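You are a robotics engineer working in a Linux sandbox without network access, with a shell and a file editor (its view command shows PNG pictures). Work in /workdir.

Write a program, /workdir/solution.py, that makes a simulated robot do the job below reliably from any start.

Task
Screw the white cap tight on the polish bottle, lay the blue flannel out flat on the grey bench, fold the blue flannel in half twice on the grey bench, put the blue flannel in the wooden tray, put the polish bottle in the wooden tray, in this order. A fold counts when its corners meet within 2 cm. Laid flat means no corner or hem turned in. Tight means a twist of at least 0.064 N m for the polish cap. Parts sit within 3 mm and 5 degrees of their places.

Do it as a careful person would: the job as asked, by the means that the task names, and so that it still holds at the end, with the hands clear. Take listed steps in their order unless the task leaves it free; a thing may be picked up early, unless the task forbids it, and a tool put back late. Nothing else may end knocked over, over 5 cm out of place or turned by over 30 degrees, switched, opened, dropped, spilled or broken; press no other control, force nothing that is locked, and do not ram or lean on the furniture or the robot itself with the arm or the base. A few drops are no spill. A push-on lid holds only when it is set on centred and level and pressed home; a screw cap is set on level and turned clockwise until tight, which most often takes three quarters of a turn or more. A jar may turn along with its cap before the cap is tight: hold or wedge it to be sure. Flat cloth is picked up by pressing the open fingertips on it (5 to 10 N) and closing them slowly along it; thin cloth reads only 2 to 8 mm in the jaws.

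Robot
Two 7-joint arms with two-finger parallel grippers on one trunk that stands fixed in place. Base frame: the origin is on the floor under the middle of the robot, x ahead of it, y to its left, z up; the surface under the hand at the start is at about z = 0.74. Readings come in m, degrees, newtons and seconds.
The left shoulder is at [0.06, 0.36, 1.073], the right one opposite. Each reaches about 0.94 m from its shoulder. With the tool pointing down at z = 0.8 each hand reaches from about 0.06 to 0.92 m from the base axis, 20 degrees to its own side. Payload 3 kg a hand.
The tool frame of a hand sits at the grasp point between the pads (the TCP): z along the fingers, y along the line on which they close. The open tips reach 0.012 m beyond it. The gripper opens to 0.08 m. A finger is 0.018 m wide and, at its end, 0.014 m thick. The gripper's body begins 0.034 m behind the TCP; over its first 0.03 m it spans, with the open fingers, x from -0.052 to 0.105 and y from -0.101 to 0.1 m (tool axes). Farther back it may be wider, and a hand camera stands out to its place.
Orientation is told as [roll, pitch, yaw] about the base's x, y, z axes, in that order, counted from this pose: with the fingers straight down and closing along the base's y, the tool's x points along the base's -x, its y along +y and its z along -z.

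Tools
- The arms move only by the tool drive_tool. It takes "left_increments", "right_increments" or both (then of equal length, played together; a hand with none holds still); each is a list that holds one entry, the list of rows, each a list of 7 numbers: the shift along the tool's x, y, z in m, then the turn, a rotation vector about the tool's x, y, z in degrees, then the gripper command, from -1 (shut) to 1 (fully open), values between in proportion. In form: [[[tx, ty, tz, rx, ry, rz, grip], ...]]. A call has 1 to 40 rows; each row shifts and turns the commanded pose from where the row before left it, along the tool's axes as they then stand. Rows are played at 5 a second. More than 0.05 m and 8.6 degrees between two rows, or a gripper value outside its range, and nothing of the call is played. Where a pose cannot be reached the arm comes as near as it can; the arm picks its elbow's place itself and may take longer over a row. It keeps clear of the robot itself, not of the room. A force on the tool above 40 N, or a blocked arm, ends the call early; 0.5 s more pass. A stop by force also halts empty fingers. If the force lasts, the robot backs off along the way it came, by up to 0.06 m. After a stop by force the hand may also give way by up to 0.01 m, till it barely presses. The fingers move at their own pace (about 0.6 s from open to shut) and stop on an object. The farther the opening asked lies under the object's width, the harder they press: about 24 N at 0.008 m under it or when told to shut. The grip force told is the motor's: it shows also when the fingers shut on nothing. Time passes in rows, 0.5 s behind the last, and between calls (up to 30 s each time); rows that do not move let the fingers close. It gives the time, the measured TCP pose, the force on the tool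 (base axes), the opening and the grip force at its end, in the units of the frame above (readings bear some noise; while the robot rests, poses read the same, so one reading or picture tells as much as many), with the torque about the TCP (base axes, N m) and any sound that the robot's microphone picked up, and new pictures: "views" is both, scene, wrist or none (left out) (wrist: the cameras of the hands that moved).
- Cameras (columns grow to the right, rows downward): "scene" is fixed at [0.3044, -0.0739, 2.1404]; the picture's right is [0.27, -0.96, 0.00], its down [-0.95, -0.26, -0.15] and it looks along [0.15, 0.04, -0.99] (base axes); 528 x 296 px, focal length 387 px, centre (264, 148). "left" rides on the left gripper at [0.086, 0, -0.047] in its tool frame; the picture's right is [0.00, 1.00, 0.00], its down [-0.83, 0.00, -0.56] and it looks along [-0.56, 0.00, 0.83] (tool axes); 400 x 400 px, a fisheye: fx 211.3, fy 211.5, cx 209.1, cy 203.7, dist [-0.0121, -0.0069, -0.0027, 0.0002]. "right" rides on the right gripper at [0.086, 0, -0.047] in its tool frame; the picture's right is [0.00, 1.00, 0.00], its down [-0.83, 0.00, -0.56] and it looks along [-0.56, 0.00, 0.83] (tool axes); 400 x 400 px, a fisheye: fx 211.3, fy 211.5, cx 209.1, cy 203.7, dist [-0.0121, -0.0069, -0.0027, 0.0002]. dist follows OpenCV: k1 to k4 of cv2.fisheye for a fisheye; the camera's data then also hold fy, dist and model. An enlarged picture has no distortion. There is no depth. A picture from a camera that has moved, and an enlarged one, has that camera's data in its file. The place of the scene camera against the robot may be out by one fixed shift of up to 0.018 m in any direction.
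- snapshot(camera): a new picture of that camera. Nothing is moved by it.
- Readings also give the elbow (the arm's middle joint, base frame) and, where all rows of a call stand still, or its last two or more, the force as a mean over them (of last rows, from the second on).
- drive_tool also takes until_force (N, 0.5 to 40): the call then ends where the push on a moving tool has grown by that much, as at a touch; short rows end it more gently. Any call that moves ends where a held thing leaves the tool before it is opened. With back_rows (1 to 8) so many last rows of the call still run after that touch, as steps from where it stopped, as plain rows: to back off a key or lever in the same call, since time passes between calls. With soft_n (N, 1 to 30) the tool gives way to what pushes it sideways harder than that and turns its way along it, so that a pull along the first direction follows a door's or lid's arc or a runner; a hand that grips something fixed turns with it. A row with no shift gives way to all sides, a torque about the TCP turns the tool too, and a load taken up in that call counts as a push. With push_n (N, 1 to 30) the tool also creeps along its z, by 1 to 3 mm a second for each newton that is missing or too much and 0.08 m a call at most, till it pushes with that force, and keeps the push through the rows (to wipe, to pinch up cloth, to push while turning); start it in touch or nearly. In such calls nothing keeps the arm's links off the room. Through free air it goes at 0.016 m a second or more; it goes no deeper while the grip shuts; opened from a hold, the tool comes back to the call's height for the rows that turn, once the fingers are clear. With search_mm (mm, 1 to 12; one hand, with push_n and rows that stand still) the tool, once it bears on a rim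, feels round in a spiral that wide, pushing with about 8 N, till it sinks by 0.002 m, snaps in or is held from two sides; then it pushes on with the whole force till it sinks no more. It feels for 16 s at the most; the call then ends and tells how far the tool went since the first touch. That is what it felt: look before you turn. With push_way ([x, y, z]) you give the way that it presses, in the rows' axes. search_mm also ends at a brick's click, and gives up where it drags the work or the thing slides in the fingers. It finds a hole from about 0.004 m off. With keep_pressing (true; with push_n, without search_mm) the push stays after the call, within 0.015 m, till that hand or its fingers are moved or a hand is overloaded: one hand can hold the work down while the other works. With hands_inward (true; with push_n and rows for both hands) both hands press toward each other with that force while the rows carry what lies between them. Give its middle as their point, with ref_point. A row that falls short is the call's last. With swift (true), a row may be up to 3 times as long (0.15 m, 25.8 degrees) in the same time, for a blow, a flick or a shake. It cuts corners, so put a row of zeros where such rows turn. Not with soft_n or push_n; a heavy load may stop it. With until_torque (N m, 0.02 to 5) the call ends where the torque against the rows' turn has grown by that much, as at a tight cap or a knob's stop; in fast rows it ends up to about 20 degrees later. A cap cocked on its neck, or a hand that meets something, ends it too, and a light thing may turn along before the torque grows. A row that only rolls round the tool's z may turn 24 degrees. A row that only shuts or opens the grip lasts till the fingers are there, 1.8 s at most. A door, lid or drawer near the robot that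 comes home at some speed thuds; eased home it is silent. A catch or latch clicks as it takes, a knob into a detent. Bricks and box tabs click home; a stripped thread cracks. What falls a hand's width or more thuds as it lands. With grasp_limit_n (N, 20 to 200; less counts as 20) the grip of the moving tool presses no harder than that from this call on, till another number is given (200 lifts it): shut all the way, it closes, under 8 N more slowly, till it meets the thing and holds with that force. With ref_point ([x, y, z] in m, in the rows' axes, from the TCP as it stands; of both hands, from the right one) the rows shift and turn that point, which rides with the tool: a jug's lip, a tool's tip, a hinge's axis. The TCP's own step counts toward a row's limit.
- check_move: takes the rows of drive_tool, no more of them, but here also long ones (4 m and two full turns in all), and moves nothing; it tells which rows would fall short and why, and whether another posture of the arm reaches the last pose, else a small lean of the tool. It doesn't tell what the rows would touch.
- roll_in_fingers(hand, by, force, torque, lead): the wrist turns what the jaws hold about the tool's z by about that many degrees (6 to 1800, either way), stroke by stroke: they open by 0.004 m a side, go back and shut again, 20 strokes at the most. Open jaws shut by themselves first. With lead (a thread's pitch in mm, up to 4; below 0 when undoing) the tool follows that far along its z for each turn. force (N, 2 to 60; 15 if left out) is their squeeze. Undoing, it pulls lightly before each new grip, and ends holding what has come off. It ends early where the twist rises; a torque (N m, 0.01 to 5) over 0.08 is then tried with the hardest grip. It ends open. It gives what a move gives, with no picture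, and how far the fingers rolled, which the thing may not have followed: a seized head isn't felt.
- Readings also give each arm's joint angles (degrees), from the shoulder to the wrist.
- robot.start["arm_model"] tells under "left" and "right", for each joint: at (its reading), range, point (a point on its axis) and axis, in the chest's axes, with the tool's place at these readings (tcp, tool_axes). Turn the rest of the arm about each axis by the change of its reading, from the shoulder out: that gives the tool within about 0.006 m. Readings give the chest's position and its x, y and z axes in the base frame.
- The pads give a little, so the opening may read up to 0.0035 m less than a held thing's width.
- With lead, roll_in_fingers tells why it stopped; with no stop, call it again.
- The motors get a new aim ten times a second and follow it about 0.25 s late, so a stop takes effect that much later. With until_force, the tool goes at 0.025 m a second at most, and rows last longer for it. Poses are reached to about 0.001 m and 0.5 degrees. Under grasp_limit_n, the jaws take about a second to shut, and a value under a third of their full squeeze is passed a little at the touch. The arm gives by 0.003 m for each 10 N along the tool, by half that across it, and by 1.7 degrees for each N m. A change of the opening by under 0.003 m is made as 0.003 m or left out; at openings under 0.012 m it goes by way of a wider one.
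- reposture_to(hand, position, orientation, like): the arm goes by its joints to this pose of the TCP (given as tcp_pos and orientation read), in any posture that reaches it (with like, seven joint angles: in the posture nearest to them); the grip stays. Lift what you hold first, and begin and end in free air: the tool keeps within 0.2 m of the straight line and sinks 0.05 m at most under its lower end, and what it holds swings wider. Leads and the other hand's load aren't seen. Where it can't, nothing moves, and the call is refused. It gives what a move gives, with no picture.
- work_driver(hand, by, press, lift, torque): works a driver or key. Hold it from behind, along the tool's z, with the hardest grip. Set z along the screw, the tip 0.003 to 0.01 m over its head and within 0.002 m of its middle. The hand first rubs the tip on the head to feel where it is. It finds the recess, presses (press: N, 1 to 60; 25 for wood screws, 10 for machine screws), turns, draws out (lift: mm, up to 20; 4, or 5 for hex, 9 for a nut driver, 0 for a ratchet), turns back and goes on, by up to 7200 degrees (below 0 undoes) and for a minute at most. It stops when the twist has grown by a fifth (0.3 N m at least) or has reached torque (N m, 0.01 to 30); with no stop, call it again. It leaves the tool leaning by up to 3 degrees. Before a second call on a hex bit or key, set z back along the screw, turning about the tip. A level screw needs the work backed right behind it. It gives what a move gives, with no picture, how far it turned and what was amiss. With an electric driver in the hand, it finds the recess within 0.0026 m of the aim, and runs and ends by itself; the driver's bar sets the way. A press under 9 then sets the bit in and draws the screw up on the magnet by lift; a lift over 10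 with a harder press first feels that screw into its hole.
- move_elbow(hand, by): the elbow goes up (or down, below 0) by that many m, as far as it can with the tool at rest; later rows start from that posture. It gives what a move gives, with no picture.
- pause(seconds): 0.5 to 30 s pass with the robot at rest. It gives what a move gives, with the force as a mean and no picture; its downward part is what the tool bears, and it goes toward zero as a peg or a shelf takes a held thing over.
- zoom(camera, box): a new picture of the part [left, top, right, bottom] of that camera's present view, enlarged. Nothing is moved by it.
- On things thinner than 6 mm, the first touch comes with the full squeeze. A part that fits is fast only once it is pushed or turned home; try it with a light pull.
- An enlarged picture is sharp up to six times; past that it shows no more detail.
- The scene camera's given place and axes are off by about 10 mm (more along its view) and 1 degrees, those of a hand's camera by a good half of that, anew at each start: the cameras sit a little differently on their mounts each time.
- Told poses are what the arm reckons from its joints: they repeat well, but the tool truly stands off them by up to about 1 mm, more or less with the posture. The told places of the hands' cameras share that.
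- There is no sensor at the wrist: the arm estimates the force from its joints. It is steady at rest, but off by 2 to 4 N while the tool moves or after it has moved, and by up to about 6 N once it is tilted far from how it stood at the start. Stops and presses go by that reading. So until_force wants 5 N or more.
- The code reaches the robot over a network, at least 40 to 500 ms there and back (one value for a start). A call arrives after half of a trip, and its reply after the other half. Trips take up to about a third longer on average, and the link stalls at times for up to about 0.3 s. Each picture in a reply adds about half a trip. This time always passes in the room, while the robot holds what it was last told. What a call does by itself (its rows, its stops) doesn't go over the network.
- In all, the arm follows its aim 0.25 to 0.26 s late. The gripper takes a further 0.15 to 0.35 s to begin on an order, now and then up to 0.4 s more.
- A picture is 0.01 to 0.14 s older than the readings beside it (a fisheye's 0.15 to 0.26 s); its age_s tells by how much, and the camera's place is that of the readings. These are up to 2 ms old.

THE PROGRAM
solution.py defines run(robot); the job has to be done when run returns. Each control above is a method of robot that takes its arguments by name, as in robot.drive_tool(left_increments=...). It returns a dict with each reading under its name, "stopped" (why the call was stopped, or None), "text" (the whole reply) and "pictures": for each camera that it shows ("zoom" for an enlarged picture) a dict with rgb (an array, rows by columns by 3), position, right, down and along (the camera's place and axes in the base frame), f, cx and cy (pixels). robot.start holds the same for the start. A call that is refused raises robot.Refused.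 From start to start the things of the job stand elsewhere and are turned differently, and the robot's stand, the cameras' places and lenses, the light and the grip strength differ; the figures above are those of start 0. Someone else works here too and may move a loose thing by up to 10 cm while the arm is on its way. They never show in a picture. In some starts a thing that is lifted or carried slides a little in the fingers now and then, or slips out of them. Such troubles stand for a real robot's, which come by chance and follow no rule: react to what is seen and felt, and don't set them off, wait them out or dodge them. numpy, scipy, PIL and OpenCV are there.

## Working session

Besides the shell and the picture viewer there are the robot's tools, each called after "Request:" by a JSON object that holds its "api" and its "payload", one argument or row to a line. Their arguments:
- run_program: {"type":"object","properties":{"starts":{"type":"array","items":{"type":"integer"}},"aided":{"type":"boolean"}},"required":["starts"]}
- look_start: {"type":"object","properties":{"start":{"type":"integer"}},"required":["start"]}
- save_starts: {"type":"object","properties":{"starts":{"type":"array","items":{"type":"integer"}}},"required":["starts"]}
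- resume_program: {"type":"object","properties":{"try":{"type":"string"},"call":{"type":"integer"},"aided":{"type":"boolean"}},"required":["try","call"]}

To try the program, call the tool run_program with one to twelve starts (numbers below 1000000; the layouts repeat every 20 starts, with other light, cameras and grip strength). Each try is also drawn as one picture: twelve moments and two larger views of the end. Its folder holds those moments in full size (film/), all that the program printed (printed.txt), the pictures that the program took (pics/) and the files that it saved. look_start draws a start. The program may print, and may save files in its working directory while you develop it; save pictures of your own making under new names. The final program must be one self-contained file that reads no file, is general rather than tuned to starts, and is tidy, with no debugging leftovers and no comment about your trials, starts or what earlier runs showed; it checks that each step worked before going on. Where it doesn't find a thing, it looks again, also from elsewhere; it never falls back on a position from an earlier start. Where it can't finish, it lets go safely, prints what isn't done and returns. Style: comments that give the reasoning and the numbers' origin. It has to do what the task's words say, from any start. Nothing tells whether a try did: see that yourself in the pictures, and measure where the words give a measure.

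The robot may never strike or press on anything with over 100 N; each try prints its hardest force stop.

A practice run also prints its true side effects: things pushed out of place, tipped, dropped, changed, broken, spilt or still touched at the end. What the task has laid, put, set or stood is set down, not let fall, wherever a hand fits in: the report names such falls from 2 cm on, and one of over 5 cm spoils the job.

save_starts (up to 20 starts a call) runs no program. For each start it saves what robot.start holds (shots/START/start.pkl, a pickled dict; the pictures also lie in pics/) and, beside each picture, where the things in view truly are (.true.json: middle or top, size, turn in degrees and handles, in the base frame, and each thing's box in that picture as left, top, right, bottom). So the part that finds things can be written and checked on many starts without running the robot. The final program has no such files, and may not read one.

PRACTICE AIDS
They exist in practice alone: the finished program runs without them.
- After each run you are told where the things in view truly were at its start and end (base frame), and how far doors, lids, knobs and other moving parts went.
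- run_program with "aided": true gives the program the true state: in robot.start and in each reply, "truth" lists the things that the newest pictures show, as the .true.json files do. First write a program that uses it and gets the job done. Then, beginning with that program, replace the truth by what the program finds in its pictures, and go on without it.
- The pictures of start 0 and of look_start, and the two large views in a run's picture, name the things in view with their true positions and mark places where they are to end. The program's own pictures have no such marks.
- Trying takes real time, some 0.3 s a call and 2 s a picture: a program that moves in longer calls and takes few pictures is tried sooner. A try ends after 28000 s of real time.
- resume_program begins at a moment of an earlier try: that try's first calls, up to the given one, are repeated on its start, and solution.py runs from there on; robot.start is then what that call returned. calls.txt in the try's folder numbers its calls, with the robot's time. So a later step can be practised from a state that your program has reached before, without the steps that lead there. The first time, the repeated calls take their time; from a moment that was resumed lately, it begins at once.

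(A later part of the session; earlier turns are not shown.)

Request:
{"api": "run_program", "payload": {
  "starts": [1067,1069,1073,1074,1075,1076,1077,1078,1079,1080,1082,1084],
  "aided": true
}}

```text
start 1067: the program ran to its end; ended at 468 s after 187 calls; force stops 1, the hardest at 40 N; side effects: none; picture: runs/101_start1067/film.png
truly, at the start (base frame, m): polish bottle middle [0.481, -0.01, 0.792], turned -101.0 degrees; polish cap middle [0.36, 0.113, 0.748], turned 0.0 degrees; blue flannel middle [0.601, -0.403, 0.761], its own corners [[0.482, -0.393, 0.741], [0.585, -0.449, 0.741], [0.736, -0.438, 0.741], [0.574, -0.265, 0.741]], 28% lying open; grey bench top [0.745, 0.118, 0.74], turned -90.0 degrees; care tray top [0.717, 0.012, 0.745], turned -79.0 degrees; black power plug middle [0.513, 0.188, 0.745], turned -170.0 degrees; white power plug middle [0.463, 0.181, 0.745], turned -168.0 degrees; black power lead middle [0.513, 0.34, 0.742]; white power lead middle [0.463, 0.29, 0.742]; orange patch plug middle [0.413, 0.222, 0.746], turned -160.0 degrees; orange patch lead middle [0.413, 0.325, 0.743]; white power plug middle [0.463, 0.399, 0.745], turned -167.0 degrees; pedalboard middle [0.656, 0.485, 0.78], turned -90.0 degrees; wooden tray middle [0.717, 0.012, 0.752], turned -79.0 degrees; blue patch plug middle [0.363, 0.305, 0.746], turned -162.0 degrees; wiring chart middle [0.884, 0.485, 0.948], turned -90.0 degrees
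truly, at the end (base frame, m): polish bottle middle [0.78, 0.074, 0.797], turned -53.0 degrees; polish cap middle [0.78, 0.074, 0.845], turned -125.0 degrees; blue flannel middle [0.665, -0.01, 0.75], its own corners [[0.603, -0.114, 0.748], [0.606, -0.113, 0.757], [0.61, -0.114, 0.757], [0.608, -0.11, 0.746]], 25% lying open; grey bench top [0.745, 0.118, 0.74], turned -90.0 degrees; care tray top [0.717, 0.012, 0.745], turned -79.0 degrees; wooden tray middle [0.717, 0.012, 0.752], turned -79.0 degrees; red wire reel middle [1.065, -0.015, 0.765], turned -90.0 degrees; black power plug middle [0.513, 0.188, 0.745], turned -170.0 degrees; yellow wire reel middle [1.095, -0.115, 0.765], turned -90.0 degrees; tailpiece middle [0.675, -0.765, 0.747], turned -94.0 degrees; white power plug middle [0.463, 0.181, 0.745], turned -168.0 degrees; saddle bridge middle [0.675, -0.83, 0.746], turned -85.0 degrees; wiring chart middle [0.884, 0.485, 0.948], turned -90.0 degrees; black power lead middle [0.513, 0.34, 0.742]

start 1069: the program ran to its end; ended at 462 s after 182 calls; force stops 0; side effects: none; picture: runs/101_start1069/film.png
truly, at the start (base frame, m): polish bottle middle [0.488, 0.132, 0.792], turned -23.0 degrees; polish cap middle [0.476, 0.044, 0.748], turned -137.0 degrees; blue flannel middle [0.569, -0.317, 0.759], its own corners [[0.478, -0.306, 0.741], [0.571, -0.332, 0.741], [0.722, -0.343, 0.741], [0.52, -0.198, 0.744]], 30% lying open; grey bench top [0.795, 0.168, 0.74], turned -90.0 degrees; care tray top [0.721, 0.029, 0.745], turned -92.0 degrees; white power plug middle [0.513, 0.231, 0.745], turned -168.0 degrees; black power plug middle [0.563, 0.238, 0.745], turned -170.0 degrees; orange patch plug middle [0.463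, 0.272, 0.746], turned -160.0 degrees; white power lead middle [0.513, 0.34, 0.742]; orange patch lead middle [0.463, 0.375, 0.743]; black power lead middle [0.563, 0.39, 0.742]; blue patch plug middle [0.413, 0.355, 0.746], turned -162.0 degrees; white power plug middle [0.513, 0.449, 0.745], turned -167.0 degrees; orange patch plug middle [0.463, 0.478, 0.746], turned -160.0 degrees; wooden tray middle [0.721, 0.029, 0.752], turned -92.0 degrees; black power plug middle [0.513, 0.528, 0.745], turned -170.0 degrees
truly, at the end (base frame, m): polish bottle middle [0.792, 0.073, 0.797], turned 7.0 degrees; polish cap middle [0.792, 0.073, 0.845], turned 82.0 degrees; blue flannel middle [0.661, 0.024, 0.749], its own corners [[0.577, -0.065, 0.751], [0.58, -0.066, 0.753], [0.584, -0.064, 0.758], [0.585, -0.067, 0.746]], 26% lying open; grey bench top [0.795, 0.168, 0.74], turned -90.0 degrees; care tray top [0.721, 0.029, 0.745], turned -92.0 degrees; wooden tray middle [0.721, 0.029, 0.752], turned -92.0 degrees; red wire reel middle [1.115, 0.035, 0.765], turned -90.0 degrees; yellow wire reel middle [1.145, -0.065, 0.765], turned -90.0 degrees; tailpiece middle [0.725, -0.715, 0.747], turned -94.0 degrees; saddle bridge middle [0.725, -0.78, 0.746], turned -85.0 degrees; black power lead middle [0.563, 0.39, 0.742]

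start 1073: the program ran to its end; ended at 456 s after 171 calls; force stops 0; side effects: none; picture: runs/101_start1073/film.png
truly, at the start (base frame, m): polish bottle middle [0.458, 0.246, 0.792], turned 60.0 degrees; polish cap middle [0.437, -0.029, 0.748], turned 97.0 degrees; blue flannel middle [0.611, -0.256, 0.762], its own corners [[0.509, -0.25, 0.741], [0.598, -0.299, 0.741], [0.744, -0.275, 0.742], [0.568, -0.139, 0.742]], 26% lying open; grey bench top [0.845, 0.218, 0.74], turned -90.0 degrees; care tray top [0.723, 0.083, 0.745], turned -85.0 degrees; black power plug middle [0.613, 0.288, 0.745], turned -170.0 degrees; white power plug middle [0.563, 0.281, 0.745], turned -168.0 degrees; orange patch plug middle [0.513, 0.322, 0.746], turned -160.0 degrees; white power lead middle [0.563, 0.39, 0.742]; black power lead middle [0.613, 0.44, 0.742]; wooden tray middle [0.723, 0.083, 0.752], turned -85.0 degrees; orange patch lead middle [0.513, 0.425, 0.743]; blue patch plug middle [0.463, 0.405, 0.746], turned -162.0 degrees; white power plug middle [0.563, 0.499, 0.745], turned -167.0 degrees; orange patch plug middle [0.513, 0.528, 0.746], turned -160.0 degrees; pedalboard middle [0.756, 0.585, 0.78], turned -90.0 degrees
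truly, at the end (base frame, m): polish bottle middle [0.789, 0.138, 0.797], turned 105.0 degrees; polish cap middle [0.789, 0.138, 0.845], turned -30.0 degrees; blue flannel middle [0.663, 0.072, 0.749], its own corners [[0.592, -0.027, 0.747], [0.596, -0.026, 0.754], [0.599, -0.026, 0.756], [0.6, -0.026, 0.746]], 26% lying open; grey bench top [0.845, 0.218, 0.74], turned -90.0 degrees; care tray top [0.723, 0.083, 0.745], turned -85.0 degrees; wooden tray middle [0.723, 0.083, 0.752], turned -85.0 degrees; black power plug middle [0.613, 0.288, 0.745], turned -170.0 degrees; white power plug middle [0.563, 0.281, 0.745], turned -168.0 degrees; red wire reel middle [1.165, 0.085, 0.765], turned -90.0 degrees; white power lead middle [0.563, 0.39, 0.742]; black power lead middle [0.613, 0.44, 0.742]; yellow wire reel middle [1.195, -0.015, 0.765], turned -90.0 degrees

start 1074: the program ran to its end; ended at 442 s after 171 calls; force stops 1, the hardest at 40 N; side effects: none; picture: runs/101_start1074/film.png
truly, at the start (base frame, m): polish bottle middle [0.339, -0.012, 0.792], turned -171.0 degrees; polish cap middle [0.35, 0.171, 0.748], turned 135.0 degrees; blue flannel middle [0.538, -0.293, 0.763], its own corners [[0.432, -0.298, 0.742], [0.521, -0.297, 0.741], [0.703, -0.276, 0.741], [0.468, -0.177, 0.741]], 30% lying open; grey bench top [0.695, 0.168, 0.74], turned -90.0 degrees; care tray top [0.559, 0.051, 0.745], turned -82.0 degrees; wooden tray middle [0.559, 0.051, 0.752], turned -82.0 degrees; black power plug middle [0.463, 0.238, 0.745], turned -170.0 degrees; white power plug middle [0.413, 0.231, 0.745], turned -168.0 degrees; white power lead middle [0.413, 0.34, 0.742]; orange patch plug middle [0.363, 0.272, 0.746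], turned -160.0 degrees; black power lead middle [0.463, 0.39, 0.742]
truly, at the end (base frame, m): polish bottle middle [0.615, 0.107, 0.797], turned -131.0 degrees; polish cap middle [0.615, 0.107, 0.845], turned -15.0 degrees; blue flannel middle [0.496, 0.046, 0.75], its own corners [[0.431, -0.055, 0.748], [0.427, -0.054, 0.749], [0.429, -0.054, 0.756], [0.437, -0.055, 0.746]], 26% lying open; grey bench top [0.695, 0.168, 0.74], turned -90.0 degrees; care tray top [0.559, 0.051, 0.745], turned -82.0 degrees; wooden tray middle [0.559, 0.051, 0.752], turned -82.0 degrees; black power plug middle [0.463, 0.238, 0.745], turned -170.0 degrees; tailpiece middle [0.625, -0.715, 0.747], turned -94.0 degrees; saddle bridge middle [0.625, -0.78, 0.746], turned -85.0 degrees; red wire reel middle [1.015, 0.035, 0.765], turned -90.0 degrees; yellow wire reel middle [1.045, -0.065, 0.765], turned -90.0 degrees; pickup ring middle [0.745, -0.698, 0.744], turned -87.0 degrees

start 1075: the program ran to its end; ended at 921 s after 363 calls; force stops 0; side effects: none; picture: runs/101_start1075/film.png
truly, at the start (base frame, m): polish bottle middle [0.301, -0.013, 0.792], turned 111.0 degrees; polish cap middle [0.374, 0.247, 0.748], turned 87.0 degrees; blue flannel middle [0.481, -0.213, 0.761], its own corners [[0.385, -0.225, 0.741], [0.477, -0.272, 0.741], [0.612, -0.255, 0.744], [0.468, -0.115, 0.741]], 29% lying open; grey bench top [0.695, 0.268, 0.74], turned -90.0 degrees; care tray top [0.609, 0.136, 0.745], turned -97.0 degrees; black power plug middle [0.463, 0.338, 0.745], turned -170.0 degrees; wooden tray middle [0.609, 0.136, 0.752], turned -97.0 degrees; white power plug middle [0.413, 0.331, 0.745], turned -168.0 degrees; black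 power lead middle [0.463, 0.49, 0.742]; white power lead middle [0.413, 0.44, 0.742]; orange patch plug middle [0.363, 0.372, 0.746], turned -160.0 degrees; wiring chart middle [0.833, 0.635, 0.948], turned -90.0 degrees
truly, at the end (base frame, m): polish bottle middle [0.69, 0.179, 0.797], turned 164.0 degrees; polish cap middle [0.69, 0.179, 0.845], turned -49.0 degrees; blue flannel middle [0.552, 0.156, 0.752], its own corners [[0.619, 0.059, 0.762], [0.622, 0.064, 0.746], [0.626, 0.063, 0.747], [0.624, 0.067, 0.761]], 25% lying open; grey bench top [0.695, 0.268, 0.74], turned -90.0 degrees; care tray top [0.609, 0.136, 0.745], turned -97.0 degrees; wooden tray middle [0.609, 0.136, 0.752], turned -97.0 degrees; red wire reel middle [1.015, 0.135, 0.765], turned -90.0 degrees; saddle bridge middle [0.625, -0.68, 0.746], turned -85.0 degrees; yellow wire reel middle [1.045, 0.035, 0.765], turned -90.0 degrees; tailpiece middle [0.625, -0.615, 0.747], turned -94.0 degrees; black power plug middle [0.463, 0.338, 0.745], turned -170.0 degrees; pickup ring middle [0.745, -0.678, 0.744], turned -92.0 degrees

start 1076: the program ran to its end; ended at 931 s after 426 calls; force stops 0; side effects: none; picture: runs/101_start1076/film.png
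truly, at the start (base frame, m): polish bottle middle [0.49, 0.028, 0.792], turned -33.0 degrees; polish cap middle [0.463, -0.165, 0.748], turned 167.0 degrees; blue flannel middle [0.707, -0.456, 0.761], its own corners [[0.611, -0.44, 0.741], [0.689, -0.506, 0.741], [0.854, -0.495, 0.741], [0.699, -0.363, 0.741]], 30% lying open; grey bench top [0.845, 0.018, 0.74], turned -90.0 degrees; care tray top [0.701, -0.092, 0.745], turned -92.0 degrees; orange patch plug middle [0.513, 0.122, 0.746], turned -160.0 degrees; white power plug middle [0.563, 0.081, 0.745], turned -168.0 degrees; blue patch plug middle [0.463, 0.205, 0.746], turned -162.0 degrees; white power lead middle [0.563, 0.19, 0.742]; orange patch lead middle [0.513, 0.225, 0.743]; black power plug middle [0.613, 0.088, 0.745], turned -170.0 degrees; black power lead middle [0.613, 0.24, 0.742]; white power plug middle [0.563, 0.299, 0.745], turned -167.0 degrees; orange patch plug middle [0.513, 0.328, 0.746], turned -160.0 degrees; black power plug middle [0.563, 0.378, 0.745], turned -170.0 degrees; blue patch lead middle [0.463, 0.385, 0.743]
truly, at the end (base frame, m): polish bottle middle [0.495, 0.033, 0.792], turned 22.0 degrees; polish cap middle [0.495, 0.033, 0.84], turned 58.0 degrees; blue flannel middle [0.629, -0.371, 0.744], its own corners [[0.549, -0.463, 0.745], [0.552, -0.463, 0.746], [0.56, -0.465, 0.747], [0.553, -0.456, 0.741]], 26% lying open; grey bench top [0.845, 0.018, 0.74], turned -90.0 degrees; care tray top [0.701, -0.092, 0.745], turned -92.0 degrees; blue patch lead middle [0.463, 0.385, 0.743]; black power plug middle [0.563, 0.378, 0.745], turned -170.0 degrees; orange patch plug middle [0.513, 0.328, 0.746], turned -160.0 degrees; black power plug middle [0.613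, 0.392, 0.745], turned -170.0 degrees

start 1077: the program ran to its end; ended at 428 s after 177 calls; force stops 0; side effects: none; picture: runs/101_start1077/film.png
truly, at the start (base frame, m): polish bottle middle [0.34, 0.04, 0.792], turned -111.0 degrees; polish cap middle [0.374, -0.279, 0.748], turned -169.0 degrees; blue flannel middle [0.497, -0.387, 0.76], its own corners [[0.417, -0.353, 0.741], [0.493, -0.399, 0.741], [0.645, -0.44, 0.741], [0.486, -0.247, 0.744]], 30% lying open; grey bench top [0.695, 0.068, 0.74], turned -90.0 degrees; care tray top [0.634, -0.026, 0.745], turned -91.0 degrees; wooden tray middle [0.634, -0.026, 0.752], turned -91.0 degrees; black power plug middle [0.463, 0.138, 0.745], turned -170.0 degrees; white power plug middle [0.413, 0.131, 0.745], turned -168.0 degrees; white power lead middle [0.413, 0.24, 0.742]; orange patch plug middle [0.363, 0.172, 0.746], turned -160.0 degrees; black power lead middle [0.463, 0.29, 0.742]
truly, at the end (base frame, m): polish bottle middle [0.706, 0.023, 0.797], turned -80.0 degrees; polish cap middle [0.706, 0.023, 0.845], turned 56.0 degrees; blue flannel middle [0.573, -0.03, 0.749], its own corners [[0.492, -0.12, 0.747], [0.491, -0.12, 0.749], [0.496, -0.118, 0.756], [0.499, -0.121, 0.746]], 26% lying open; grey bench top [0.695, 0.068, 0.74], turned -90.0 degrees; care tray top [0.634, -0.026, 0.745], turned -91.0 degrees; wooden tray middle [0.634, -0.026, 0.752], turned -91.0 degrees; red wire reel middle [1.015, -0.065, 0.765], turned -90.0 degrees; yellow wire reel middle [1.045, -0.165, 0.765], turned -90.0 degrees; tailpiece middle [0.625, -0.815, 0.747], turned -94.0 degrees; black power plug middle [0.463, 0.138, 0.745], turned -170.0 degrees; saddle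 bridge middle [0.625, -0.88, 0.746], turned -85.0 degrees; white power plug middle [0.413, 0.131, 0.745], turned -168.0 degrees

start 1078: the program ran to its end; ended at 506 s after 208 calls; force stops 0; side effects: none; picture: runs/101_start1078/film.png
truly, at the start (base frame, m): polish bottle middle [0.486, 0.027, 0.792], turned 108.0 degrees; polish cap middle [0.472, 0.155, 0.748], turned -35.0 degrees; blue flannel middle [0.658, -0.278, 0.761], its own corners [[0.556, -0.257, 0.741], [0.629, -0.322, 0.745], [0.807, -0.307, 0.741], [0.613, -0.148, 0.741]], 30% lying open; grey bench top [0.795, 0.168, 0.74], turned -90.0 degrees; care tray top [0.728, 0.034, 0.745], turned -91.0 degrees; white power plug middle [0.513, 0.231, 0.745], turned -168.0 degrees; black power plug middle [0.563, 0.238, 0.745], turned -170.0 degrees; orange patch plug middle [0.463, 0.272, 0.746], turned -160.0 degrees; white power lead middle [0.513, 0.34, 0.742]; blue patch plug middle [0.413, 0.355, 0.746], turned -162.0 degrees; orange patch lead middle [0.463, 0.375, 0.743]; black power lead middle [0.563, 0.39, 0.742]
truly, at the end (base frame, m): polish bottle middle [0.801, 0.08, 0.797], turned 128.0 degrees; polish cap middle [0.801, 0.08, 0.845], turned 154.0 degrees; blue flannel middle [0.67, 0.028, 0.749], its own corners [[0.59, -0.064, 0.748], [0.592, -0.064, 0.752], [0.595, -0.062, 0.757], [0.594, -0.062, 0.746]], 26% lying open; grey bench top [0.795, 0.168, 0.74], turned -90.0 degrees; care tray top [0.728, 0.034, 0.745], turned -91.0 degrees; wooden tray middle [0.728, 0.034, 0.752], turned -91.0 degrees; red wire reel middle [1.115, 0.035, 0.765], turned -90.0 degrees; yellow wire reel middle [1.145, -0.065, 0.765], turned -90.0 degrees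; tailpiece middle [0.725, -0.715, 0.747], turned -94.0 degrees; white power lead middle [0.513, 0.34, 0.742]; black power lead middle [0.563, 0.39, 0.742]; saddle bridge middle [0.725, -0.78, 0.746], turned -85.0 degrees

start 1079: the program ran to its end; ended at 458 s after 193 calls; force stops 0; side effects: none; picture: runs/101_start1079/film.png
truly, at the start (base frame, m): polish bottle middle [0.439, -0.214, 0.792], turned 175.0 degrees; polish cap middle [0.428, 0.15, 0.748], turned 65.0 degrees; blue flannel middle [0.679, -0.339, 0.762], its own corners [[0.573, -0.322, 0.741], [0.671, -0.38, 0.741], [0.821, -0.379, 0.741], [0.64, -0.197, 0.741]], 27% lying open; grey bench top [0.795, 0.118, 0.74], turned -90.0 degrees; care tray top [0.619, -0.018, 0.745], turned -91.0 degrees; black power plug middle [0.563, 0.188, 0.745], turned -170.0 degrees; white power plug middle [0.513, 0.181, 0.745], turned -168.0 degrees; wooden tray middle [0.619, -0.018, 0.752], turned -91.0 degrees; orange patch plug middle [0.463, 0.222, 0.746], turned -160.0 degrees; white power lead middle [0.513, 0.29, 0.742]; black power lead middle [0.563, 0.34, 0.742]; orange patch lead middle [0.463, 0.325, 0.743]; blue patch plug middle [0.413, 0.305, 0.746], turned -162.0 degrees; white power plug middle [0.513, 0.399, 0.745], turned -167.0 degrees; orange patch plug middle [0.463, 0.428, 0.746], turned -160.0 degrees
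truly, at the end (base frame, m): polish bottle middle [0.689, 0.03, 0.797], turned -145.0 degrees; polish cap middle [0.689, 0.03, 0.845], turned -101.0 degrees; blue flannel middle [0.561, -0.021, 0.749], its own corners [[0.482, -0.114, 0.748], [0.485, -0.111, 0.759], [0.49, -0.112, 0.76], [0.486, -0.11, 0.746]], 25% lying open; grey bench top [0.795, 0.118, 0.74], turned -90.0 degrees; care tray top [0.619, -0.018, 0.745], turned -91.0 degrees; wooden tray middle [0.619, -0.018, 0.752], turned -91.0 degrees; black power plug middle [0.563, 0.188, 0.745], turned -170.0 degrees; red wire reel middle [1.115, -0.015, 0.765], turned -90.0 degrees; yellow wire reel middle [1.145, -0.115, 0.765], turned -90.0 degrees; orange patch plug middle [0.463, 0.222, 0.746], turned -160.0 degrees; tailpiece middle [0.725, -0.765, 0.747], turned -94.0 degrees

start 1080: the program ran to its end; ended at 385 s after 149 calls; force stops 0; side effects: none; picture: runs/101_start1080/film.png
truly, at the start (base frame, m): polish bottle middle [0.394, -0.174, 0.792], turned -141.0 degrees; polish cap middle [0.394, -0.019, 0.748], turned 93.0 degrees; blue flannel middle [0.525, -0.335, 0.76], its own corners [[0.427, -0.298, 0.741], [0.526, -0.342, 0.741], [0.657, -0.385, 0.745], [0.472, -0.205, 0.742]], 30% lying open; grey bench top [0.745, 0.118, 0.74], turned -90.0 degrees; care tray top [0.637, -0.014, 0.745], turned -102.0 degrees; black power plug middle [0.513, 0.188, 0.745], turned -170.0 degrees; white power plug middle [0.463, 0.181, 0.745], turned -168.0 degrees; wooden tray middle [0.637, -0.014, 0.752], turned -102.0 degrees; orange patch plug middle [0.413, 0.222, 0.746], turned -160.0 degrees; white power lead middle [0.463, 0.29, 0.742]; black power lead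 middle [0.513, 0.34, 0.742]; orange patch lead middle [0.413, 0.325, 0.743]; blue patch plug middle [0.363, 0.305, 0.746], turned -162.0 degrees; white power plug middle [0.463, 0.399, 0.745], turned -167.0 degrees
truly, at the end (base frame, m): polish bottle middle [0.7, 0.024, 0.797], turned -171.0 degrees; polish cap middle [0.7, 0.024, 0.845], turned -140.0 degrees; blue flannel middle [0.525, -0.335, 0.76], its own corners [[0.427, -0.298, 0.741], [0.526, -0.342, 0.741], [0.657, -0.385, 0.745], [0.472, -0.205, 0.742]], 30% lying open; grey bench top [0.745, 0.118, 0.74], turned -90.0 degrees; care tray top [0.638, -0.014, 0.745], turned -102.0 degrees; wooden tray middle [0.638, -0.014, 0.752], turned -102.0 degrees; red wire reel middle [1.065, -0.015, 0.765], turned -90.0 degrees; yellow wire reel middle [1.095, -0.115, 0.765], turned -90.0 degrees; tailpiece middle [0.675, -0.765, 0.747], turned -94.0 degrees; saddle bridge middle [0.675, -0.83, 0.746], turned -85.0 degrees

start 1082: the program ran to its end; ended at 298 s after 115 calls; force stops 0; side effects: none; picture: runs/101_start1082/film.png
truly, at the start (base frame, m): polish bottle middle [0.516, -0.016, 0.792], turned 176.0 degrees; polish cap middle [0.501, 0.062, 0.748], turned 168.0 degrees; blue flannel middle [0.626, -0.328, 0.762], its own corners [[0.529, -0.381, 0.741], [0.64, -0.358, 0.741], [0.775, -0.292, 0.741], [0.554, -0.228, 0.741]], 30% lying open; grey bench top [0.795, 0.168, 0.74], turned -90.0 degrees; care tray top [0.748, 0.082, 0.745], turned -91.0 degrees; white power plug middle [0.513, 0.231, 0.745], turned -168.0 degrees; black power plug middle [0.563, 0.238, 0.745], turned -170.0 degrees; orange patch plug middle [0.463, 0.272, 0.746], turned -160.0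 degrees; white power lead middle [0.513, 0.34, 0.742]; blue patch plug middle [0.413, 0.355, 0.746], turned -162.0 degrees; orange patch lead middle [0.463, 0.375, 0.743]; black power lead middle [0.563, 0.39, 0.742]; wooden tray middle [0.748, 0.082, 0.752], turned -91.0 degrees; white power plug middle [0.513, 0.449, 0.745], turned -167.0 degrees; orange patch plug middle [0.463, 0.478, 0.746], turned -160.0 degrees
truly, at the end (base frame, m): polish bottle middle [0.808, 0.128, 0.797], turned 144.0 degrees; polish cap middle [0.808, 0.128, 0.845], turned -33.0 degrees; blue flannel middle [0.626, -0.328, 0.762], its own corners [[0.529, -0.381, 0.741], [0.64, -0.358, 0.741], [0.775, -0.292, 0.741], [0.554, -0.228, 0.741]], 30% lying open; grey bench top [0.795, 0.168, 0.74], turned -90.0 degrees; care tray top [0.748, 0.082, 0.745], turned -91.0 degrees; wooden tray middle [0.748, 0.082, 0.752], turned -91.0 degrees; red wire reel middle [1.115, 0.035, 0.765], turned -90.0 degrees; black power lead middle [0.563, 0.39, 0.742]; white power lead middle [0.513, 0.34, 0.742]; yellow wire reel middle [1.145, -0.065, 0.765], turned -90.0 degrees; wiring chart middle [0.934, 0.535, 0.948], turned -90.0 degrees; tailpiece middle [0.725, -0.715, 0.747], turned -94.0 degrees; saddle bridge middle [0.725, -0.78, 0.746], turned -85.0 degrees

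start 1084: the program ran to its end; ended at 346 s after 133 calls; force stops 0; side effects: none; picture: runs/101_start1084/film.png
truly, at the start (base frame, m): polish bottle middle [0.369, -0.093, 0.792], turned 57.0 degrees; polish cap middle [0.367, -0.018, 0.748], turned -88.0 degrees; blue flannel middle [0.528, -0.339, 0.76], its own corners [[0.443, -0.304, 0.741], [0.52, -0.339, 0.741], [0.641, -0.416, 0.741], [0.529, -0.196, 0.742]], 27% lying open; grey bench top [0.745, 0.118, 0.74], turned -90.0 degrees; care tray top [0.617, -0.018, 0.745], turned -87.0 degrees; black power plug middle [0.513, 0.188, 0.745], turned -170.0 degrees; white power plug middle [0.463, 0.181, 0.745], turned -168.0 degrees; wooden tray middle [0.617, -0.018, 0.752], turned -87.0 degrees; orange patch plug middle [0.413, 0.222, 0.746], turned -160.0 degrees; white power lead middle [0.463, 0.29, 0.742]; black power lead middle [0.513, 0.34, 0.742]; orange patch lead middle [0.413, 0.325, 0.743]; blue patch plug middle [0.363, 0.305, 0.746], turned -162.0 degrees
truly, at the end (base frame, m): polish bottle middle [0.403, -0.055, 0.76], turned 13.0 degrees; polish cap middle [0.416, -0.101, 0.759], turned -161.0 degrees; blue flannel middle [0.528, -0.339, 0.76], its own corners [[0.443, -0.304, 0.741], [0.52, -0.339, 0.741], [0.641, -0.416, 0.741], [0.529, -0.196, 0.742]], 27% lying open; grey bench top [0.745, 0.118, 0.74], turned -90.0 degrees; care tray top [0.618, -0.018, 0.745], turned -87.0 degrees; wooden tray middle [0.618, -0.018, 0.752], turned -87.0 degrees; white power plug middle [0.463, 0.181, 0.745], turned -168.0 degrees; black power plug middle [0.513, 0.188, 0.745], turned -170.0 degrees; orange patch plug middle [0.413, 0.222, 0.746], turned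 -160.0 degrees; tailpiece middle [0.675, -0.765, 0.747], turned -94.0 degrees; saddle bridge middle [0.675, -0.83, 0.746], turned -85.0 degrees; white power lead middle [0.463, 0.29, 0.742]
```

```bash
cd /workdir; cp -r src dev/src_101; python3 dev/st.py '101*' 'fold_|bent|tray' 'trouble|outside|FAILED' | cut -c1-210
```

```text
== 101_start1067
 fold_once 0.51 top8 z5,3,1,1 0-3 (-3,5) 1-2 (2,6) w30.2
 bent    0.26 top17 z3,11,12,1 (-4,5) (-3,3) (-5,-2) at (342,-185) MAX 12 w34.6
 fold_again 0.26 top17 z3,11,12,1 (-4,5) (-3,3) (-5,-2) at (342,-185) MAX 12 w34.6
 tray    0.25 top34 z8,17,17,6 (-5,-4) (-2,-3) (2,-4) at (608,-110) MAX 11 w45.9
  # outside -0.009001417400312808 [0.159, 0.197, 0.002] [0.004, 0.004, 0.002, 0.005]
== 101_start1069
 fold_once 0.51 top14 z13,3,1,7 0-3 (-2,8) 1-2 (-5,10) w29.6
 bent    0.27 top16 z5,7,12,1 (-3,7) (-3,4) (0,2) at (388,-148) MAX 11 w34.3
 fold_again 0.27 top16 z5,7,12,1 (-3,7) (-3,4) (0,2) at (388,-148) MAX 11 w34.3
 tray    0.26 top23 z11,13,18,6 (-8,2) (-5,1) (-1,3) at (585,-67) MAX 12 w29.6
  # outside -0.008746182828548929 [0.16, 0.2, 0.002] [0.003, 0.001, 0.003, 0.002]
== 101_start1073
 fold_once 0.5 top8 z2,3,1,1 0-3 (-5,6) 1-2 (1,6) w30.4
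 bent    0.26 top16 z2,9,11,1 (-6,6) (-8,2) (-7,-1) at (443,-94) MAX 12 w34.3
 fold_again 0.26 top16 z2,9,11,1 (-6,6) (-8,2) (-7,-1) at (443,-94) MAX 12 w34.3
 tray    0.26 top23 z7,14,16,6 (-8,-1) (-4,0) (-1,0) at (600,-26) MAX 11 w30.4
  # outside -0.01088356338117824 [0.159, 0.202, 0.001] [0.002, 0.003, 0.003, 0.002]
== 101_start1074
 fold_once 0.5 top7 z6,4,1,1 0-3 (-1,5) 1-2 (0,6) w29.4
 bent    0.26 top20 z3,4,10,1 (-3,5) (-3,9) (-3,6) at (287,-139) MAX 11 w34.2
 fold_again 0.26 top20 z3,4,10,1 (-3,5) (-3,9) (-3,6) at (287,-139) MAX 11 w34.2
 tray    0.26 top29 z8,9,16,6 (-6,0) (-10,1) (-8,1) at (437,-55) MAX 12 w29.4
  # outside -0.008035276524555518 [0.164, 0.2, 0.002] [0.004, 0.002, 0.004, 0.006]
== 101_start1075
  # trouble stopped in row 19 (right hand): the held thing left the tool; the commanded pose is now the measured one
 fold_once 0.51 top14 z1,1,4,3 0-3 (-4,7) 1-2 (-2,7) w30.3
 bent    0.25 top18 z16,1,2,16 (-4,3) (-5,3) (-6,-2) at (297,-332) MAX 16 w34.3
 fold_again 0.25 top18 z16,1,2,16 (-4,3) (-5,3) (-6,-2) at (297,-332) MAX 16 w34.3
  # trouble not all plies are in the jaws
 tray    0.25 top41 z17,1,2,16 (-7,-9) (-4,-5) (1,-7) at (580,-201) MAX 17 w40.4
  # outside 0.23225891319980996 [0.158, 0.192, 0.003] [0.01, 0.002, 0.004, 0.002]
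  # trouble not all plies are in the jaws
 tray    0.25 top40 z16,1,2,15 (-6,-10) (-2,-5) (3,-6) at (594,-214) MAX 17 w39.6
  # outside 0.25541108895938186 [0.159, 0.186, 0.004] [0.011, 0.003, 0.006, 0.002]
 tray    0.25 top43 z22,6,7,21 (-5,-8) (-2,-3) (2,-4) at (624,67) MAX 17 w29.8
  # outside 0.0018013450038632944 [0.16, 0.203, 0.002] [0.008, 0.004, 0.004, 0.0]
== 101_start1076
  # trouble the flannel has slipped from a hand
 fold_once 0.51 top14 z4,9,2,1 0-3 (-6,6) 1-2 (-1,0) w29.8
 bent    0.26 top16 z4,6,7,1 (-6,4) (-6,2) (-8,-5) at (444,-261) MAX 11 w34.6
 fold_again 0.26 top16 z4,6,7,1 (-6,4) (-6,2) (-8,-5) at (444,-261) MAX 11 w34.6
  # trouble not all plies are in the jaws
 tray    0.26 top31 z4,6,8,1 (-5,-6) (-2,-6) (5,-8) at (549,-444) MAX 11 w39.5
  # outside 0.25295640634751093 [0.156, 0.195, 0.005] [0.005, 0.003, 0.003, 0.006]
  # trouble not all plies are in the jaws
 tray    0.25 top35 z4,6,7,1 (-4,-6) (-2,-6) (6,-9) at (539,-446) MAX 12 w39.5
  # outside 0.2596297854626093 [0.155, 0.195, 0.003] [0.005, 0.004, 0.003, 0.008]
  # trouble not all plies are in the jaws
 tray    0.26 top28 z5,6,8,1 (-5,-5) (-2,-6) (6,-9) at (537,-458) MAX 12 w39.5
  # outside 0.2738025727615143 [0.156, 0.195, 0.006] [0.003, 0.004, 0.003, 0.004]
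  # trouble not all plies are in the jaws
 tray    0.26 top18 z5,6,7,1 (-4,-7) (-1,-7) (7,-9) at (553,-456) MAX 12 w40.3
  # outside 0.26338683226569853 [0.157, 0.199, 0.002] [0.003, 0.003, 0.002, 0.004]
  FAILED the flannel does not lie in the tray
== 101_start1077
 fold_once 0.5 top6 z2,5,1,1 0-3 (-3,7) 1-2 (-2,3) w29.7
 bent    0.25 top19 z2,4,11,1 (-3,7) (-2,8) (0,4) at (292,-198) MAX 10 w34.1
 fold_again 0.25 top19 z2,4,11,1 (-3,7) (-2,8) (0,4) at (292,-198) MAX 10 w34.1
 tray    0.26 top24 z7,9,16,6 (-7,1) (-8,1) (-3,3) at (499,-121) MAX 10 w46.3
  # outside -0.008332633225546171 [0.16, 0.201, 0.001] [0.002, 0.002, 0.002, 0.002]
== 101_start1078
  # trouble stopped in row 17 (right hand): the held thing left the tool; the commanded pose is now the measured one
 fold_once 0.49 top8 z6,5,1,1 0-3 (-7,3) 1-2 (1,4) w30.3
 bent    0.26 top17 z2,6,11,1 (-7,2) (-9,0) (-8,-2) at (395,-130) MAX 12 w34.1
 fold_again 0.26 top17 z2,6,11,1 (-7,2) (-9,0) (-8,-2) at (395,-130) MAX 12 w34.1
 tray    0.26 top24 z8,12,17,6 (-4,-2) (-2,-2) (1,0) at (594,-62) MAX 11 w30.3
  # outside -0.00770571385594096 [0.16, 0.202, 0.001] [0.004, 0.002, 0.003, 0.003]
== 101_start1079
 fold_once 0.49 top9 z2,3,1,1 0-3 (-8,2) 1-2 (0,4) w30.6
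 bent    0.26 top16 z3,11,13,1 (-8,2) (-5,1) (-4,-2) at (393,-192) MAX 12 w34.1
 fold_again 0.26 top16 z3,11,13,1 (-8,2) (-5,1) (-4,-2) at (393,-192) MAX 12 w34.1
 tray    0.25 top21 z8,19,20,6 (-4,-4) (-1,-1) (4,-2) at (486,-110) MAX 14 w46.4
  # outside -0.014488412883796667 [0.156, 0.199, 0.001] [0.002, 0.001, 0.004, 0.002]
== 101_start1080
  # trouble the cap is not where it was
  # trouble stopped in row 4 (left hand): the held thing left the tool; the commanded pose is now the measured one
  # trouble the bottle is not where it was
== 101_start1082
  # trouble the bottle is not where it was
== 101_start1084
  # trouble the bottle is not where it was
  # trouble stopped in row 1 (right hand): the force on the tool changed by as much as was asked; the commanded pose now lies on the row's line, as far along as t
  # trouble stopped in row 2 (right hand): the force on the tool changed by as much as was asked; the commanded pose now lies on the row's line, as far along as t
  # trouble the bottle is not where it was
  # trouble stopped in row 1 (right hand): the force on the tool changed by as much as was asked; the commanded pose now lies on the row's line, as far along as t
  # trouble the bottle is not where it was
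  # trouble stopped in row 2 (right hand): the force on the tool changed by as much as was asked; the commanded pose now lies on the row's line, as far along as t
  # trouble the bottle is not where it was
  FAILED the bottle could not be moved
```

```bash
cd /workdir; sed -n '/T knocked/,$p' runs/101_start1084/log.txt | grep -v "survey\|park\|fallen 0.0\|e-[0-9]" | cut -c1-250 | head -30; grep -h "40 N" runs/101_start10{67,74}/log.txt | cut -c1-300
```

```text
T knocked cap [0.416, -0.101, 0.759] 91 bot [0.403, -0.055, 0.76] 91 rel 186.0
# trouble the bottle is not where it was
T trouble cap [0.416, -0.101, 0.759] 91 bot [0.403, -0.055, 0.76] 91 rel 186.0
78 let_go:1696 t186+1.3(1) l[0.441, -0.06, 0.93][0, 0, -48] w69.7 F[1, 2, 2] q[56, 14, -8, 123, 3, 44, -2] r[0.378, -0.679, 1.001][0, 0, 48] w0.0 F[1, 0, -1] q[-12, -14, -33, 143, -10, 49, -86]  
# fallen 0.359527
# fallen 0.39890754
87 stand_up:1771 t219+4.0(4) r[0.406, -0.076, 0.805][0, -18, 105] w69.7 F[0, -2, 1] q[39, 16, 2, 145, 57, 19, -118]  
88 grip_bottle:1727 t222+2.7(3) r[0.41, -0.077, 0.762][0, -18, 105] w69.7 F[1, -1, -1] q[35, 24, 6, 141, 65, 15, -128] stopped in row 1 (right hand): the force on the tool changed by as much as was asked; the commanded pose now l 
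# trouble stopped in row 1 (right hand): the force on the tool changed by as much as was asked; the commanded pose now lies on the row's line, as far along as the tool got
T trouble cap [0.416, -0.101, 0.759] 91 bot [0.403, -0.055, 0.76] 91 rel 186.0
89 let_go:1696 t223+1.1(1) l[0.359, 0.619, 1.0][0, 0, 0] w69.7 F[1, 1, 0] q[0, -27, -41, 151, -22, 52, -24] r[0.41, -0.077, 0.762][0, -18, 105] w69.7 F[1, -1, -1] q[35, 24, 6, 141, 65, 15, -128]  
90 let_go:1702 t224+1.4(2) r[0.409, -0.077, 0.899][0, -18, 105] w69.7 F[1, -1, -2] q[39, 0, -2, 149, 37, 29, -100]  
# fallen 0.37475896
# fallen 0.383416
97 stand_up:1771 t248+4.0(5) r[0.408, -0.076, 0.807][0, -18, 106] w69.7 F[1, -1, 0] q[39, 16, 2, 145, 56, 19, -120]  
98 grip_bottle:1727 t251+2.9(3) r[0.41, -0.076, 0.762][0, -18, 106] w69.7 F[0, -1, 1] q[36, 24, 6, 141, 64, 15, -128] stopped in row 2 (right hand): the force on the tool changed by as much as was asked; the commanded pose now l 
# trouble stopped in row 2 (right hand): the force on the tool changed by as much as was asked; the commanded pose now lies on the row's line, as far along as the tool got
T trouble cap [0.416, -0.101, 0.759] 91 bot [0.403, -0.055, 0.76] 91 rel 186.0
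99 let_go:1696 t252+1.0(1) l[0.36, 0.621, 1.0][0, 0, 0] w69.7 F[0, 1, 0] q[-7, -25, -34, 151, -18, 51, -27] r[0.41, -0.076, 0.762][0, -18, 106] w69.7 F[0, -1, 0] q[36, 24, 6, 141, 64, 15, -128]  
100 let_go:1702 t254+1.4(2) r[0.409, -0.076, 0.9][0, -18, 106] w69.7 F[2, -2, -1] q[40, 0, -2, 149, 36, 29, -100]  
# trouble the bottle is not where it was
T trouble cap [0.416, -0.101, 0.759] 91 bot [0.403, -0.055, 0.76] 91 rel 186.0
105 let_go:1696 t269+1.4(2) l[0.446, -0.1, 0.93][0, 0, -50] w69.7 F[0, 1, 0] q[23, 21, 28, 115, -14, 47, 9] r[0.379, -0.68, 0.999][0, 0, 106] w69.7 F[2, 0, 0] q[-3, -14, -42, 142, -12, 50, -142]  
# fallen 0.39152557
# fallen 0.38267297
111 stand_up:1771 t287+4.1(4) r[0.41, -0.077, 0.805][0, -18, 106] w69.7 F[1, -2, 0] q[39, 17, 2, 145, 56, 19, -119]  
112 grip_bottle:1727 t290+2.7(3) r[0.409, -0.076, 0.762][0, -18, 106] w69.7 F[1, -3, -1] q[35, 24, 6, 141, 64, 15, -128] stopped in row 1 (right hand): the force on the tool changed by as much as was asked; the commanded pose now l 
# trouble stopped in row 1 (right hand): the force on the tool changed by as much as was asked; the commanded pose now lies on the row's line, as far along as the tool got
T trouble cap [0.416, -0.101, 0.759] 91 bot [0.403, -0.055, 0.76] 91 rel 186.0
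113 let_go:1696 t291+1.0(1) l[0.361, 0.62, 1.001][0, 0, 0] w69.7 F[1, 1, 0] q[-18, -22, -23, 152, -12, 50, -32] r[0.409, -0.076, 0.762][0, -18, 106] w69.7 F[1, -3, -1] q[35, 24, 6, 141, 63, 15, -128]  
135 shut:1165 t310+4.6(19) r[0.417, -0.465, 0.754][3, 0, -1] w6.5 F[0, 0, 3] q[-15, 20, 3, 156, 23, 5, -35] stopped in row 11 (right hand): the force on the tool passed its limit at 40 N (the readings are from after th 
121 shut:1165 t286+3.2(11) r[0.367, -0.42, 0.754][3, 0, 0] w7.3 F[-1, 1, 5] q[-18, 18, 15, 164, 41, -2, -45] stopped in row 11 (right hand): the force on the tool passed its limit at 40 N (the readings are from after th 
```

```bash
cd /workdir; for s in 1067 1069 1073 1074 1075 1076 1077 1078 1079; do echo == $s; grep -h "sweep:\|scoop:.*\|press:\|S scoop\|S slid" runs/101_start$s/log.txt | awk '/S slid/{f=1} f' | grep -v "press.*t[0-9+.]*(.*z" | cut -c1-170 | grep "sweep\|S s\|press.*stopped" | head -9; done
```

```text
== 1067
S slid [[0.652, -0.372, 0.743], [0.654, -0.371, 0.752], [0.66, -0.372, 0.752], [0.656, -0.368, 0.741]] 0.26 0.757 sides [0.009, 0.006, 0.012, 0.006]
164 press:822 t394+2.8(5) r[0.695, -0.183, 0.755][-3, 0, 10] w46.1 F[2, 0, 3] q[27, 47, -12, 99, 10, 35, 1] stopped in row 11 (right hand): the force on the tool changed 
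165 sweep:1363 t398+4.0(17) r[0.7, -0.203, 0.755][-5, 0, 10] w7.0 F[1, 7, 14] q[27, 48, -14, 99, 9, 35, 1]  
S scoop [[0.651, -0.375, 0.743], [0.654, -0.375, 0.751], [0.659, -0.376, 0.752], [0.655, -0.371, 0.741]] 0.23 0.778 sides [0.009, 0.005, 0.013, 0.006]
== 1069
S slid [[0.564, -0.329, 0.745], [0.568, -0.329, 0.747], [0.571, -0.326, 0.753], [0.571, -0.327, 0.741]] 0.26 0.755 sides [0.004, 0.007, 0.012, 0.008]
160 press:822 t400+2.8(6) r[0.656, -0.158, 0.755][-3, 0, -5] w46.1 F[1, 0, 1] q[25, 43, -6, 106, 2, 32, 23] stopped in row 10 (right hand): the force on the tool changed 
161 sweep:1363 t404+4.1(18) r[0.656, -0.178, 0.755][-5, -1, -4] w8.7 F[1, 4, 14] q[25, 42, -7, 107, 1, 32, 23]  
S scoop [[0.565, -0.337, 0.745], [0.568, -0.338, 0.747], [0.571, -0.335, 0.753], [0.572, -0.335, 0.741]] 0.23 0.777 sides [0.004, 0.007, 0.012, 0.008]
== 1073
S slid [[0.611, -0.289, 0.742], [0.615, -0.291, 0.749], [0.618, -0.29, 0.751], [0.616, -0.283, 0.741]] 0.26 0.756 sides [0.008, 0.004, 0.012, 0.008]
150 press:822 t393+3.0(6) r[0.681, -0.11, 0.755][-3, 0, 2] w46.0 F[0, -1, 1] q[20, 48, 2, 95, -7, 38, 25] stopped in row 11 (right hand): the force on the tool changed by
151 sweep:1363 t397+4.2(17) r[0.683, -0.128, 0.754][-5, 0, 3] w8.6 F[2, 4, 13] q[20, 48, 1, 96, -9, 37, 25]  
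S scoop [[0.612, -0.296, 0.742], [0.616, -0.297, 0.749], [0.619, -0.296, 0.751], [0.617, -0.289, 0.741]] 0.23 0.778 sides [0.008, 0.004, 0.012, 0.009]
== 1074
S slid [[0.474, -0.32, 0.743], [0.47, -0.321, 0.744], [0.474, -0.321, 0.751], [0.479, -0.317, 0.741]] 0.26 0.759 sides [0.004, 0.008, 0.012, 0.006]
149 press:822 t370+2.8(7) r[0.528, -0.134, 0.754][-3, 0, 5] w46.2 F[-1, 0, 1] q[1, 34, 21, 128, -36, 25, 47] stopped in row 10 (right hand): the force on the tool changed
150 sweep:1363 t375+4.5(20) r[0.531, -0.155, 0.754][-5, 0, 6] w9.9 F[-2, 4, 15] q[1, 33, 19, 129, -38, 25, 47]  
S scoop [[0.474, -0.319, 0.743], [0.47, -0.32, 0.744], [0.473, -0.32, 0.751], [0.478, -0.317, 0.741]] 0.22 0.783 sides [0.004, 0.008, 0.012, 0.005]
== 1075
S slid [[0.578, -0.225, 0.757], [0.577, -0.228, 0.741], [0.582, -0.229, 0.743], [0.581, -0.222, 0.756]] 0.26 0.757 sides [0.016, 0.005, 0.015, 0.004]
307 press:822 t757+3.0(7) r[0.528, -0.041, 0.755][-3, 0, -8] w46.0 F[0, 0, 4] q[3, 42, 30, 117, -41, 34, 70] stopped in row 11 (right hand): the force on the tool changed
308 sweep:1363 t762+4.2(21) r[0.525, -0.062, 0.755][-4, -1, -7] w6.0 F[1, 5, 14] q[3, 40, 28, 120, -42, 33, 70]  
S scoop [[0.579, -0.228, 0.756], [0.579, -0.229, 0.741], [0.584, -0.231, 0.743], [0.583, -0.225, 0.755]] 0.23 0.792 sides [0.015, 0.006, 0.013, 0.005]
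311 press:822 t767+3.0(12) r[0.525, -0.064, 0.756][-5, 0, -7] w2.3 F[0, 2, 4] q[3, 40, 28, 120, -41, 34, 69] stopped in row 11 (right hand): the force on the tool changed
312 sweep:1363 t771+4.0(19) r[0.527, -0.042, 0.755][-3, 0, -7] w46.2 F[-1, -1, 6] q[4, 41, 28, 118, -40, 33, 70]  
321 press:822 t800+2.8(10) r[0.519, -0.102, 0.756][0, 0, -13] w80.0 F[0, 1, 5] q[-3, 37, 28, 127, -40, 25, 70] stopped in row 10 (right hand): the force on the tool chang
S slid [[0.585, -0.221, 0.756], [0.589, -0.217, 0.741], [0.593, -0.218, 0.742], [0.591, -0.212, 0.755]] 0.25 0.778 sides [0.016, 0.004, 0.014, 0.011]
328 press:822 t814+3.0(7) r[0.53, -0.043, 0.755][-3, 0, -7] w46.0 F[-1, 0, 5] q[1, 43, 32, 117, -44, 34, 71] stopped in row 11 (right hand): the force on the tool changed
== 1076
S slid [[0.545, -0.444, 0.744], [0.547, -0.444, 0.746], [0.555, -0.446, 0.747], [0.549, -0.438, 0.741]] 0.26 0.756 sides [0.003, 0.008, 0.012, 0.008]
372 press:822 t817+2.6(6) r[0.634, -0.271, 0.755][-2, 0, -4] w46.2 F[-2, 0, 3] q[-11, 39, 18, 116, -29, 29, 34] stopped in row 10 (right hand): the force on the tool chan
373 sweep:1363 t821+4.0(18) r[0.634, -0.292, 0.755][-5, 0, -4] w3.4 F[0, 5, 14] q[-10, 39, 16, 116, -31, 30, 34]  
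S scoop [[0.545, -0.443, 0.744], [0.547, -0.443, 0.747], [0.555, -0.446, 0.748], [0.549, -0.437, 0.741]] 0.22 0.796 sides [0.004, 0.009, 0.013, 0.008]
376 press:822 t825+2.7(12) r[0.633, -0.294, 0.756][-5, 0, -4] w3.4 F[-1, 1, 4] q[-10, 38, 16, 117, -30, 30, 34] stopped in row 11 (right hand): the force on the tool chan
377 sweep:1363 t829+3.8(15) r[0.633, -0.272, 0.755][-3, 0, -4] w46.5 F[-2, -4, 6] q[-10, 39, 17, 116, -28, 30, 33]  
S slid [[0.544, -0.45, 0.744], [0.547, -0.45, 0.746], [0.554, -0.452, 0.748], [0.549, -0.444, 0.741]] 0.26 0.771 sides [0.004, 0.008, 0.012, 0.008]
384 press:822 t843+2.7(8) r[0.635, -0.284, 0.755][-3, 0, -5] w45.8 F[-2, -1, 2] q[-9, 39, 16, 117, -28, 28, 33] stopped in row 10 (right hand): the force on the tool chan
385 sweep:1363 t847+4.0(15) r[0.635, -0.306, 0.756][-4, 0, -4] w7.2 F[0, 5, 15] q[-10, 38, 14, 117, -28, 29, 31]  
== 1077
S slid [[0.489, -0.387, 0.742], [0.488, -0.386, 0.744], [0.493, -0.384, 0.751], [0.495, -0.384, 0.741]] 0.26 0.759 sides [0.002, 0.009, 0.01, 0.007]
154 press:822 t366+3.0(6) r[0.575, -0.213, 0.755][-3, 0, -3] w45.8 F[1, -1, 1] q[-10, 36, 23, 125, -38, 27, 47] stopped in row 11 (right hand): the force on the tool chan
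155 sweep:1363 t370+4.1(16) r[0.575, -0.235, 0.755][-5, 0, -2] w7.4 F[0, 6, 14] q[-10, 35, 21, 126, -40, 28, 46]  
S scoop [[0.491, -0.395, 0.742], [0.49, -0.394, 0.744], [0.494, -0.392, 0.751], [0.496, -0.392, 0.741]] 0.23 0.776 sides [0.002, 0.008, 0.01, 0.006]
== 1078
S slid [[0.584, -0.323, 0.742], [0.586, -0.326, 0.746], [0.589, -0.324, 0.752], [0.586, -0.316, 0.741]] 0.26 0.757 sides [0.005, 0.007, 0.014, 0.007]
185 press:822 t445+2.7(5) r[0.668, -0.149, 0.755][-3, 0, -3] w45.8 F[0, 0, 4] q[9, 45, 11, 102, -18, 36, 35] stopped in row 10 (right hand): the force on the tool changed
186 sweep:1363 t449+4.0(17) r[0.669, -0.169, 0.755][-5, 0, -4] w8.5 F[0, 5, 14] q[10, 45, 9, 103, -19, 36, 35]  
S scoop [[0.584, -0.328, 0.742], [0.585, -0.33, 0.746], [0.588, -0.329, 0.752], [0.586, -0.321, 0.741]] 0.23 0.78 sides [0.005, 0.007, 0.014, 0.007]
== 1079
S slid [[0.476, -0.378, 0.743], [0.477, -0.375, 0.751], [0.481, -0.374, 0.754], [0.478, -0.37, 0.741]] 0.26 0.755 sides [0.009, 0.005, 0.014, 0.008]
171 press:822 t398+2.9(6) r[0.557, -0.203, 0.754][-3, 0, -3] w45.6 F[0, 2, 2] q[-96, -63, 119, 123, 76, 51, -24] stopped in row 12 (right hand): the force on the tool cha
172 sweep:1363 t402+4.0(17) r[0.558, -0.224, 0.754][-5, 0, -2] w8.5 F[1, 6, 14] q[-97, -64, 118, 124, 76, 50, -26]  
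S scoop [[0.476, -0.385, 0.743], [0.478, -0.381, 0.751], [0.482, -0.381, 0.754], [0.479, -0.376, 0.741]] 0.23 0.782 sides [0.009, 0.005, 0.014, 0.01]
```

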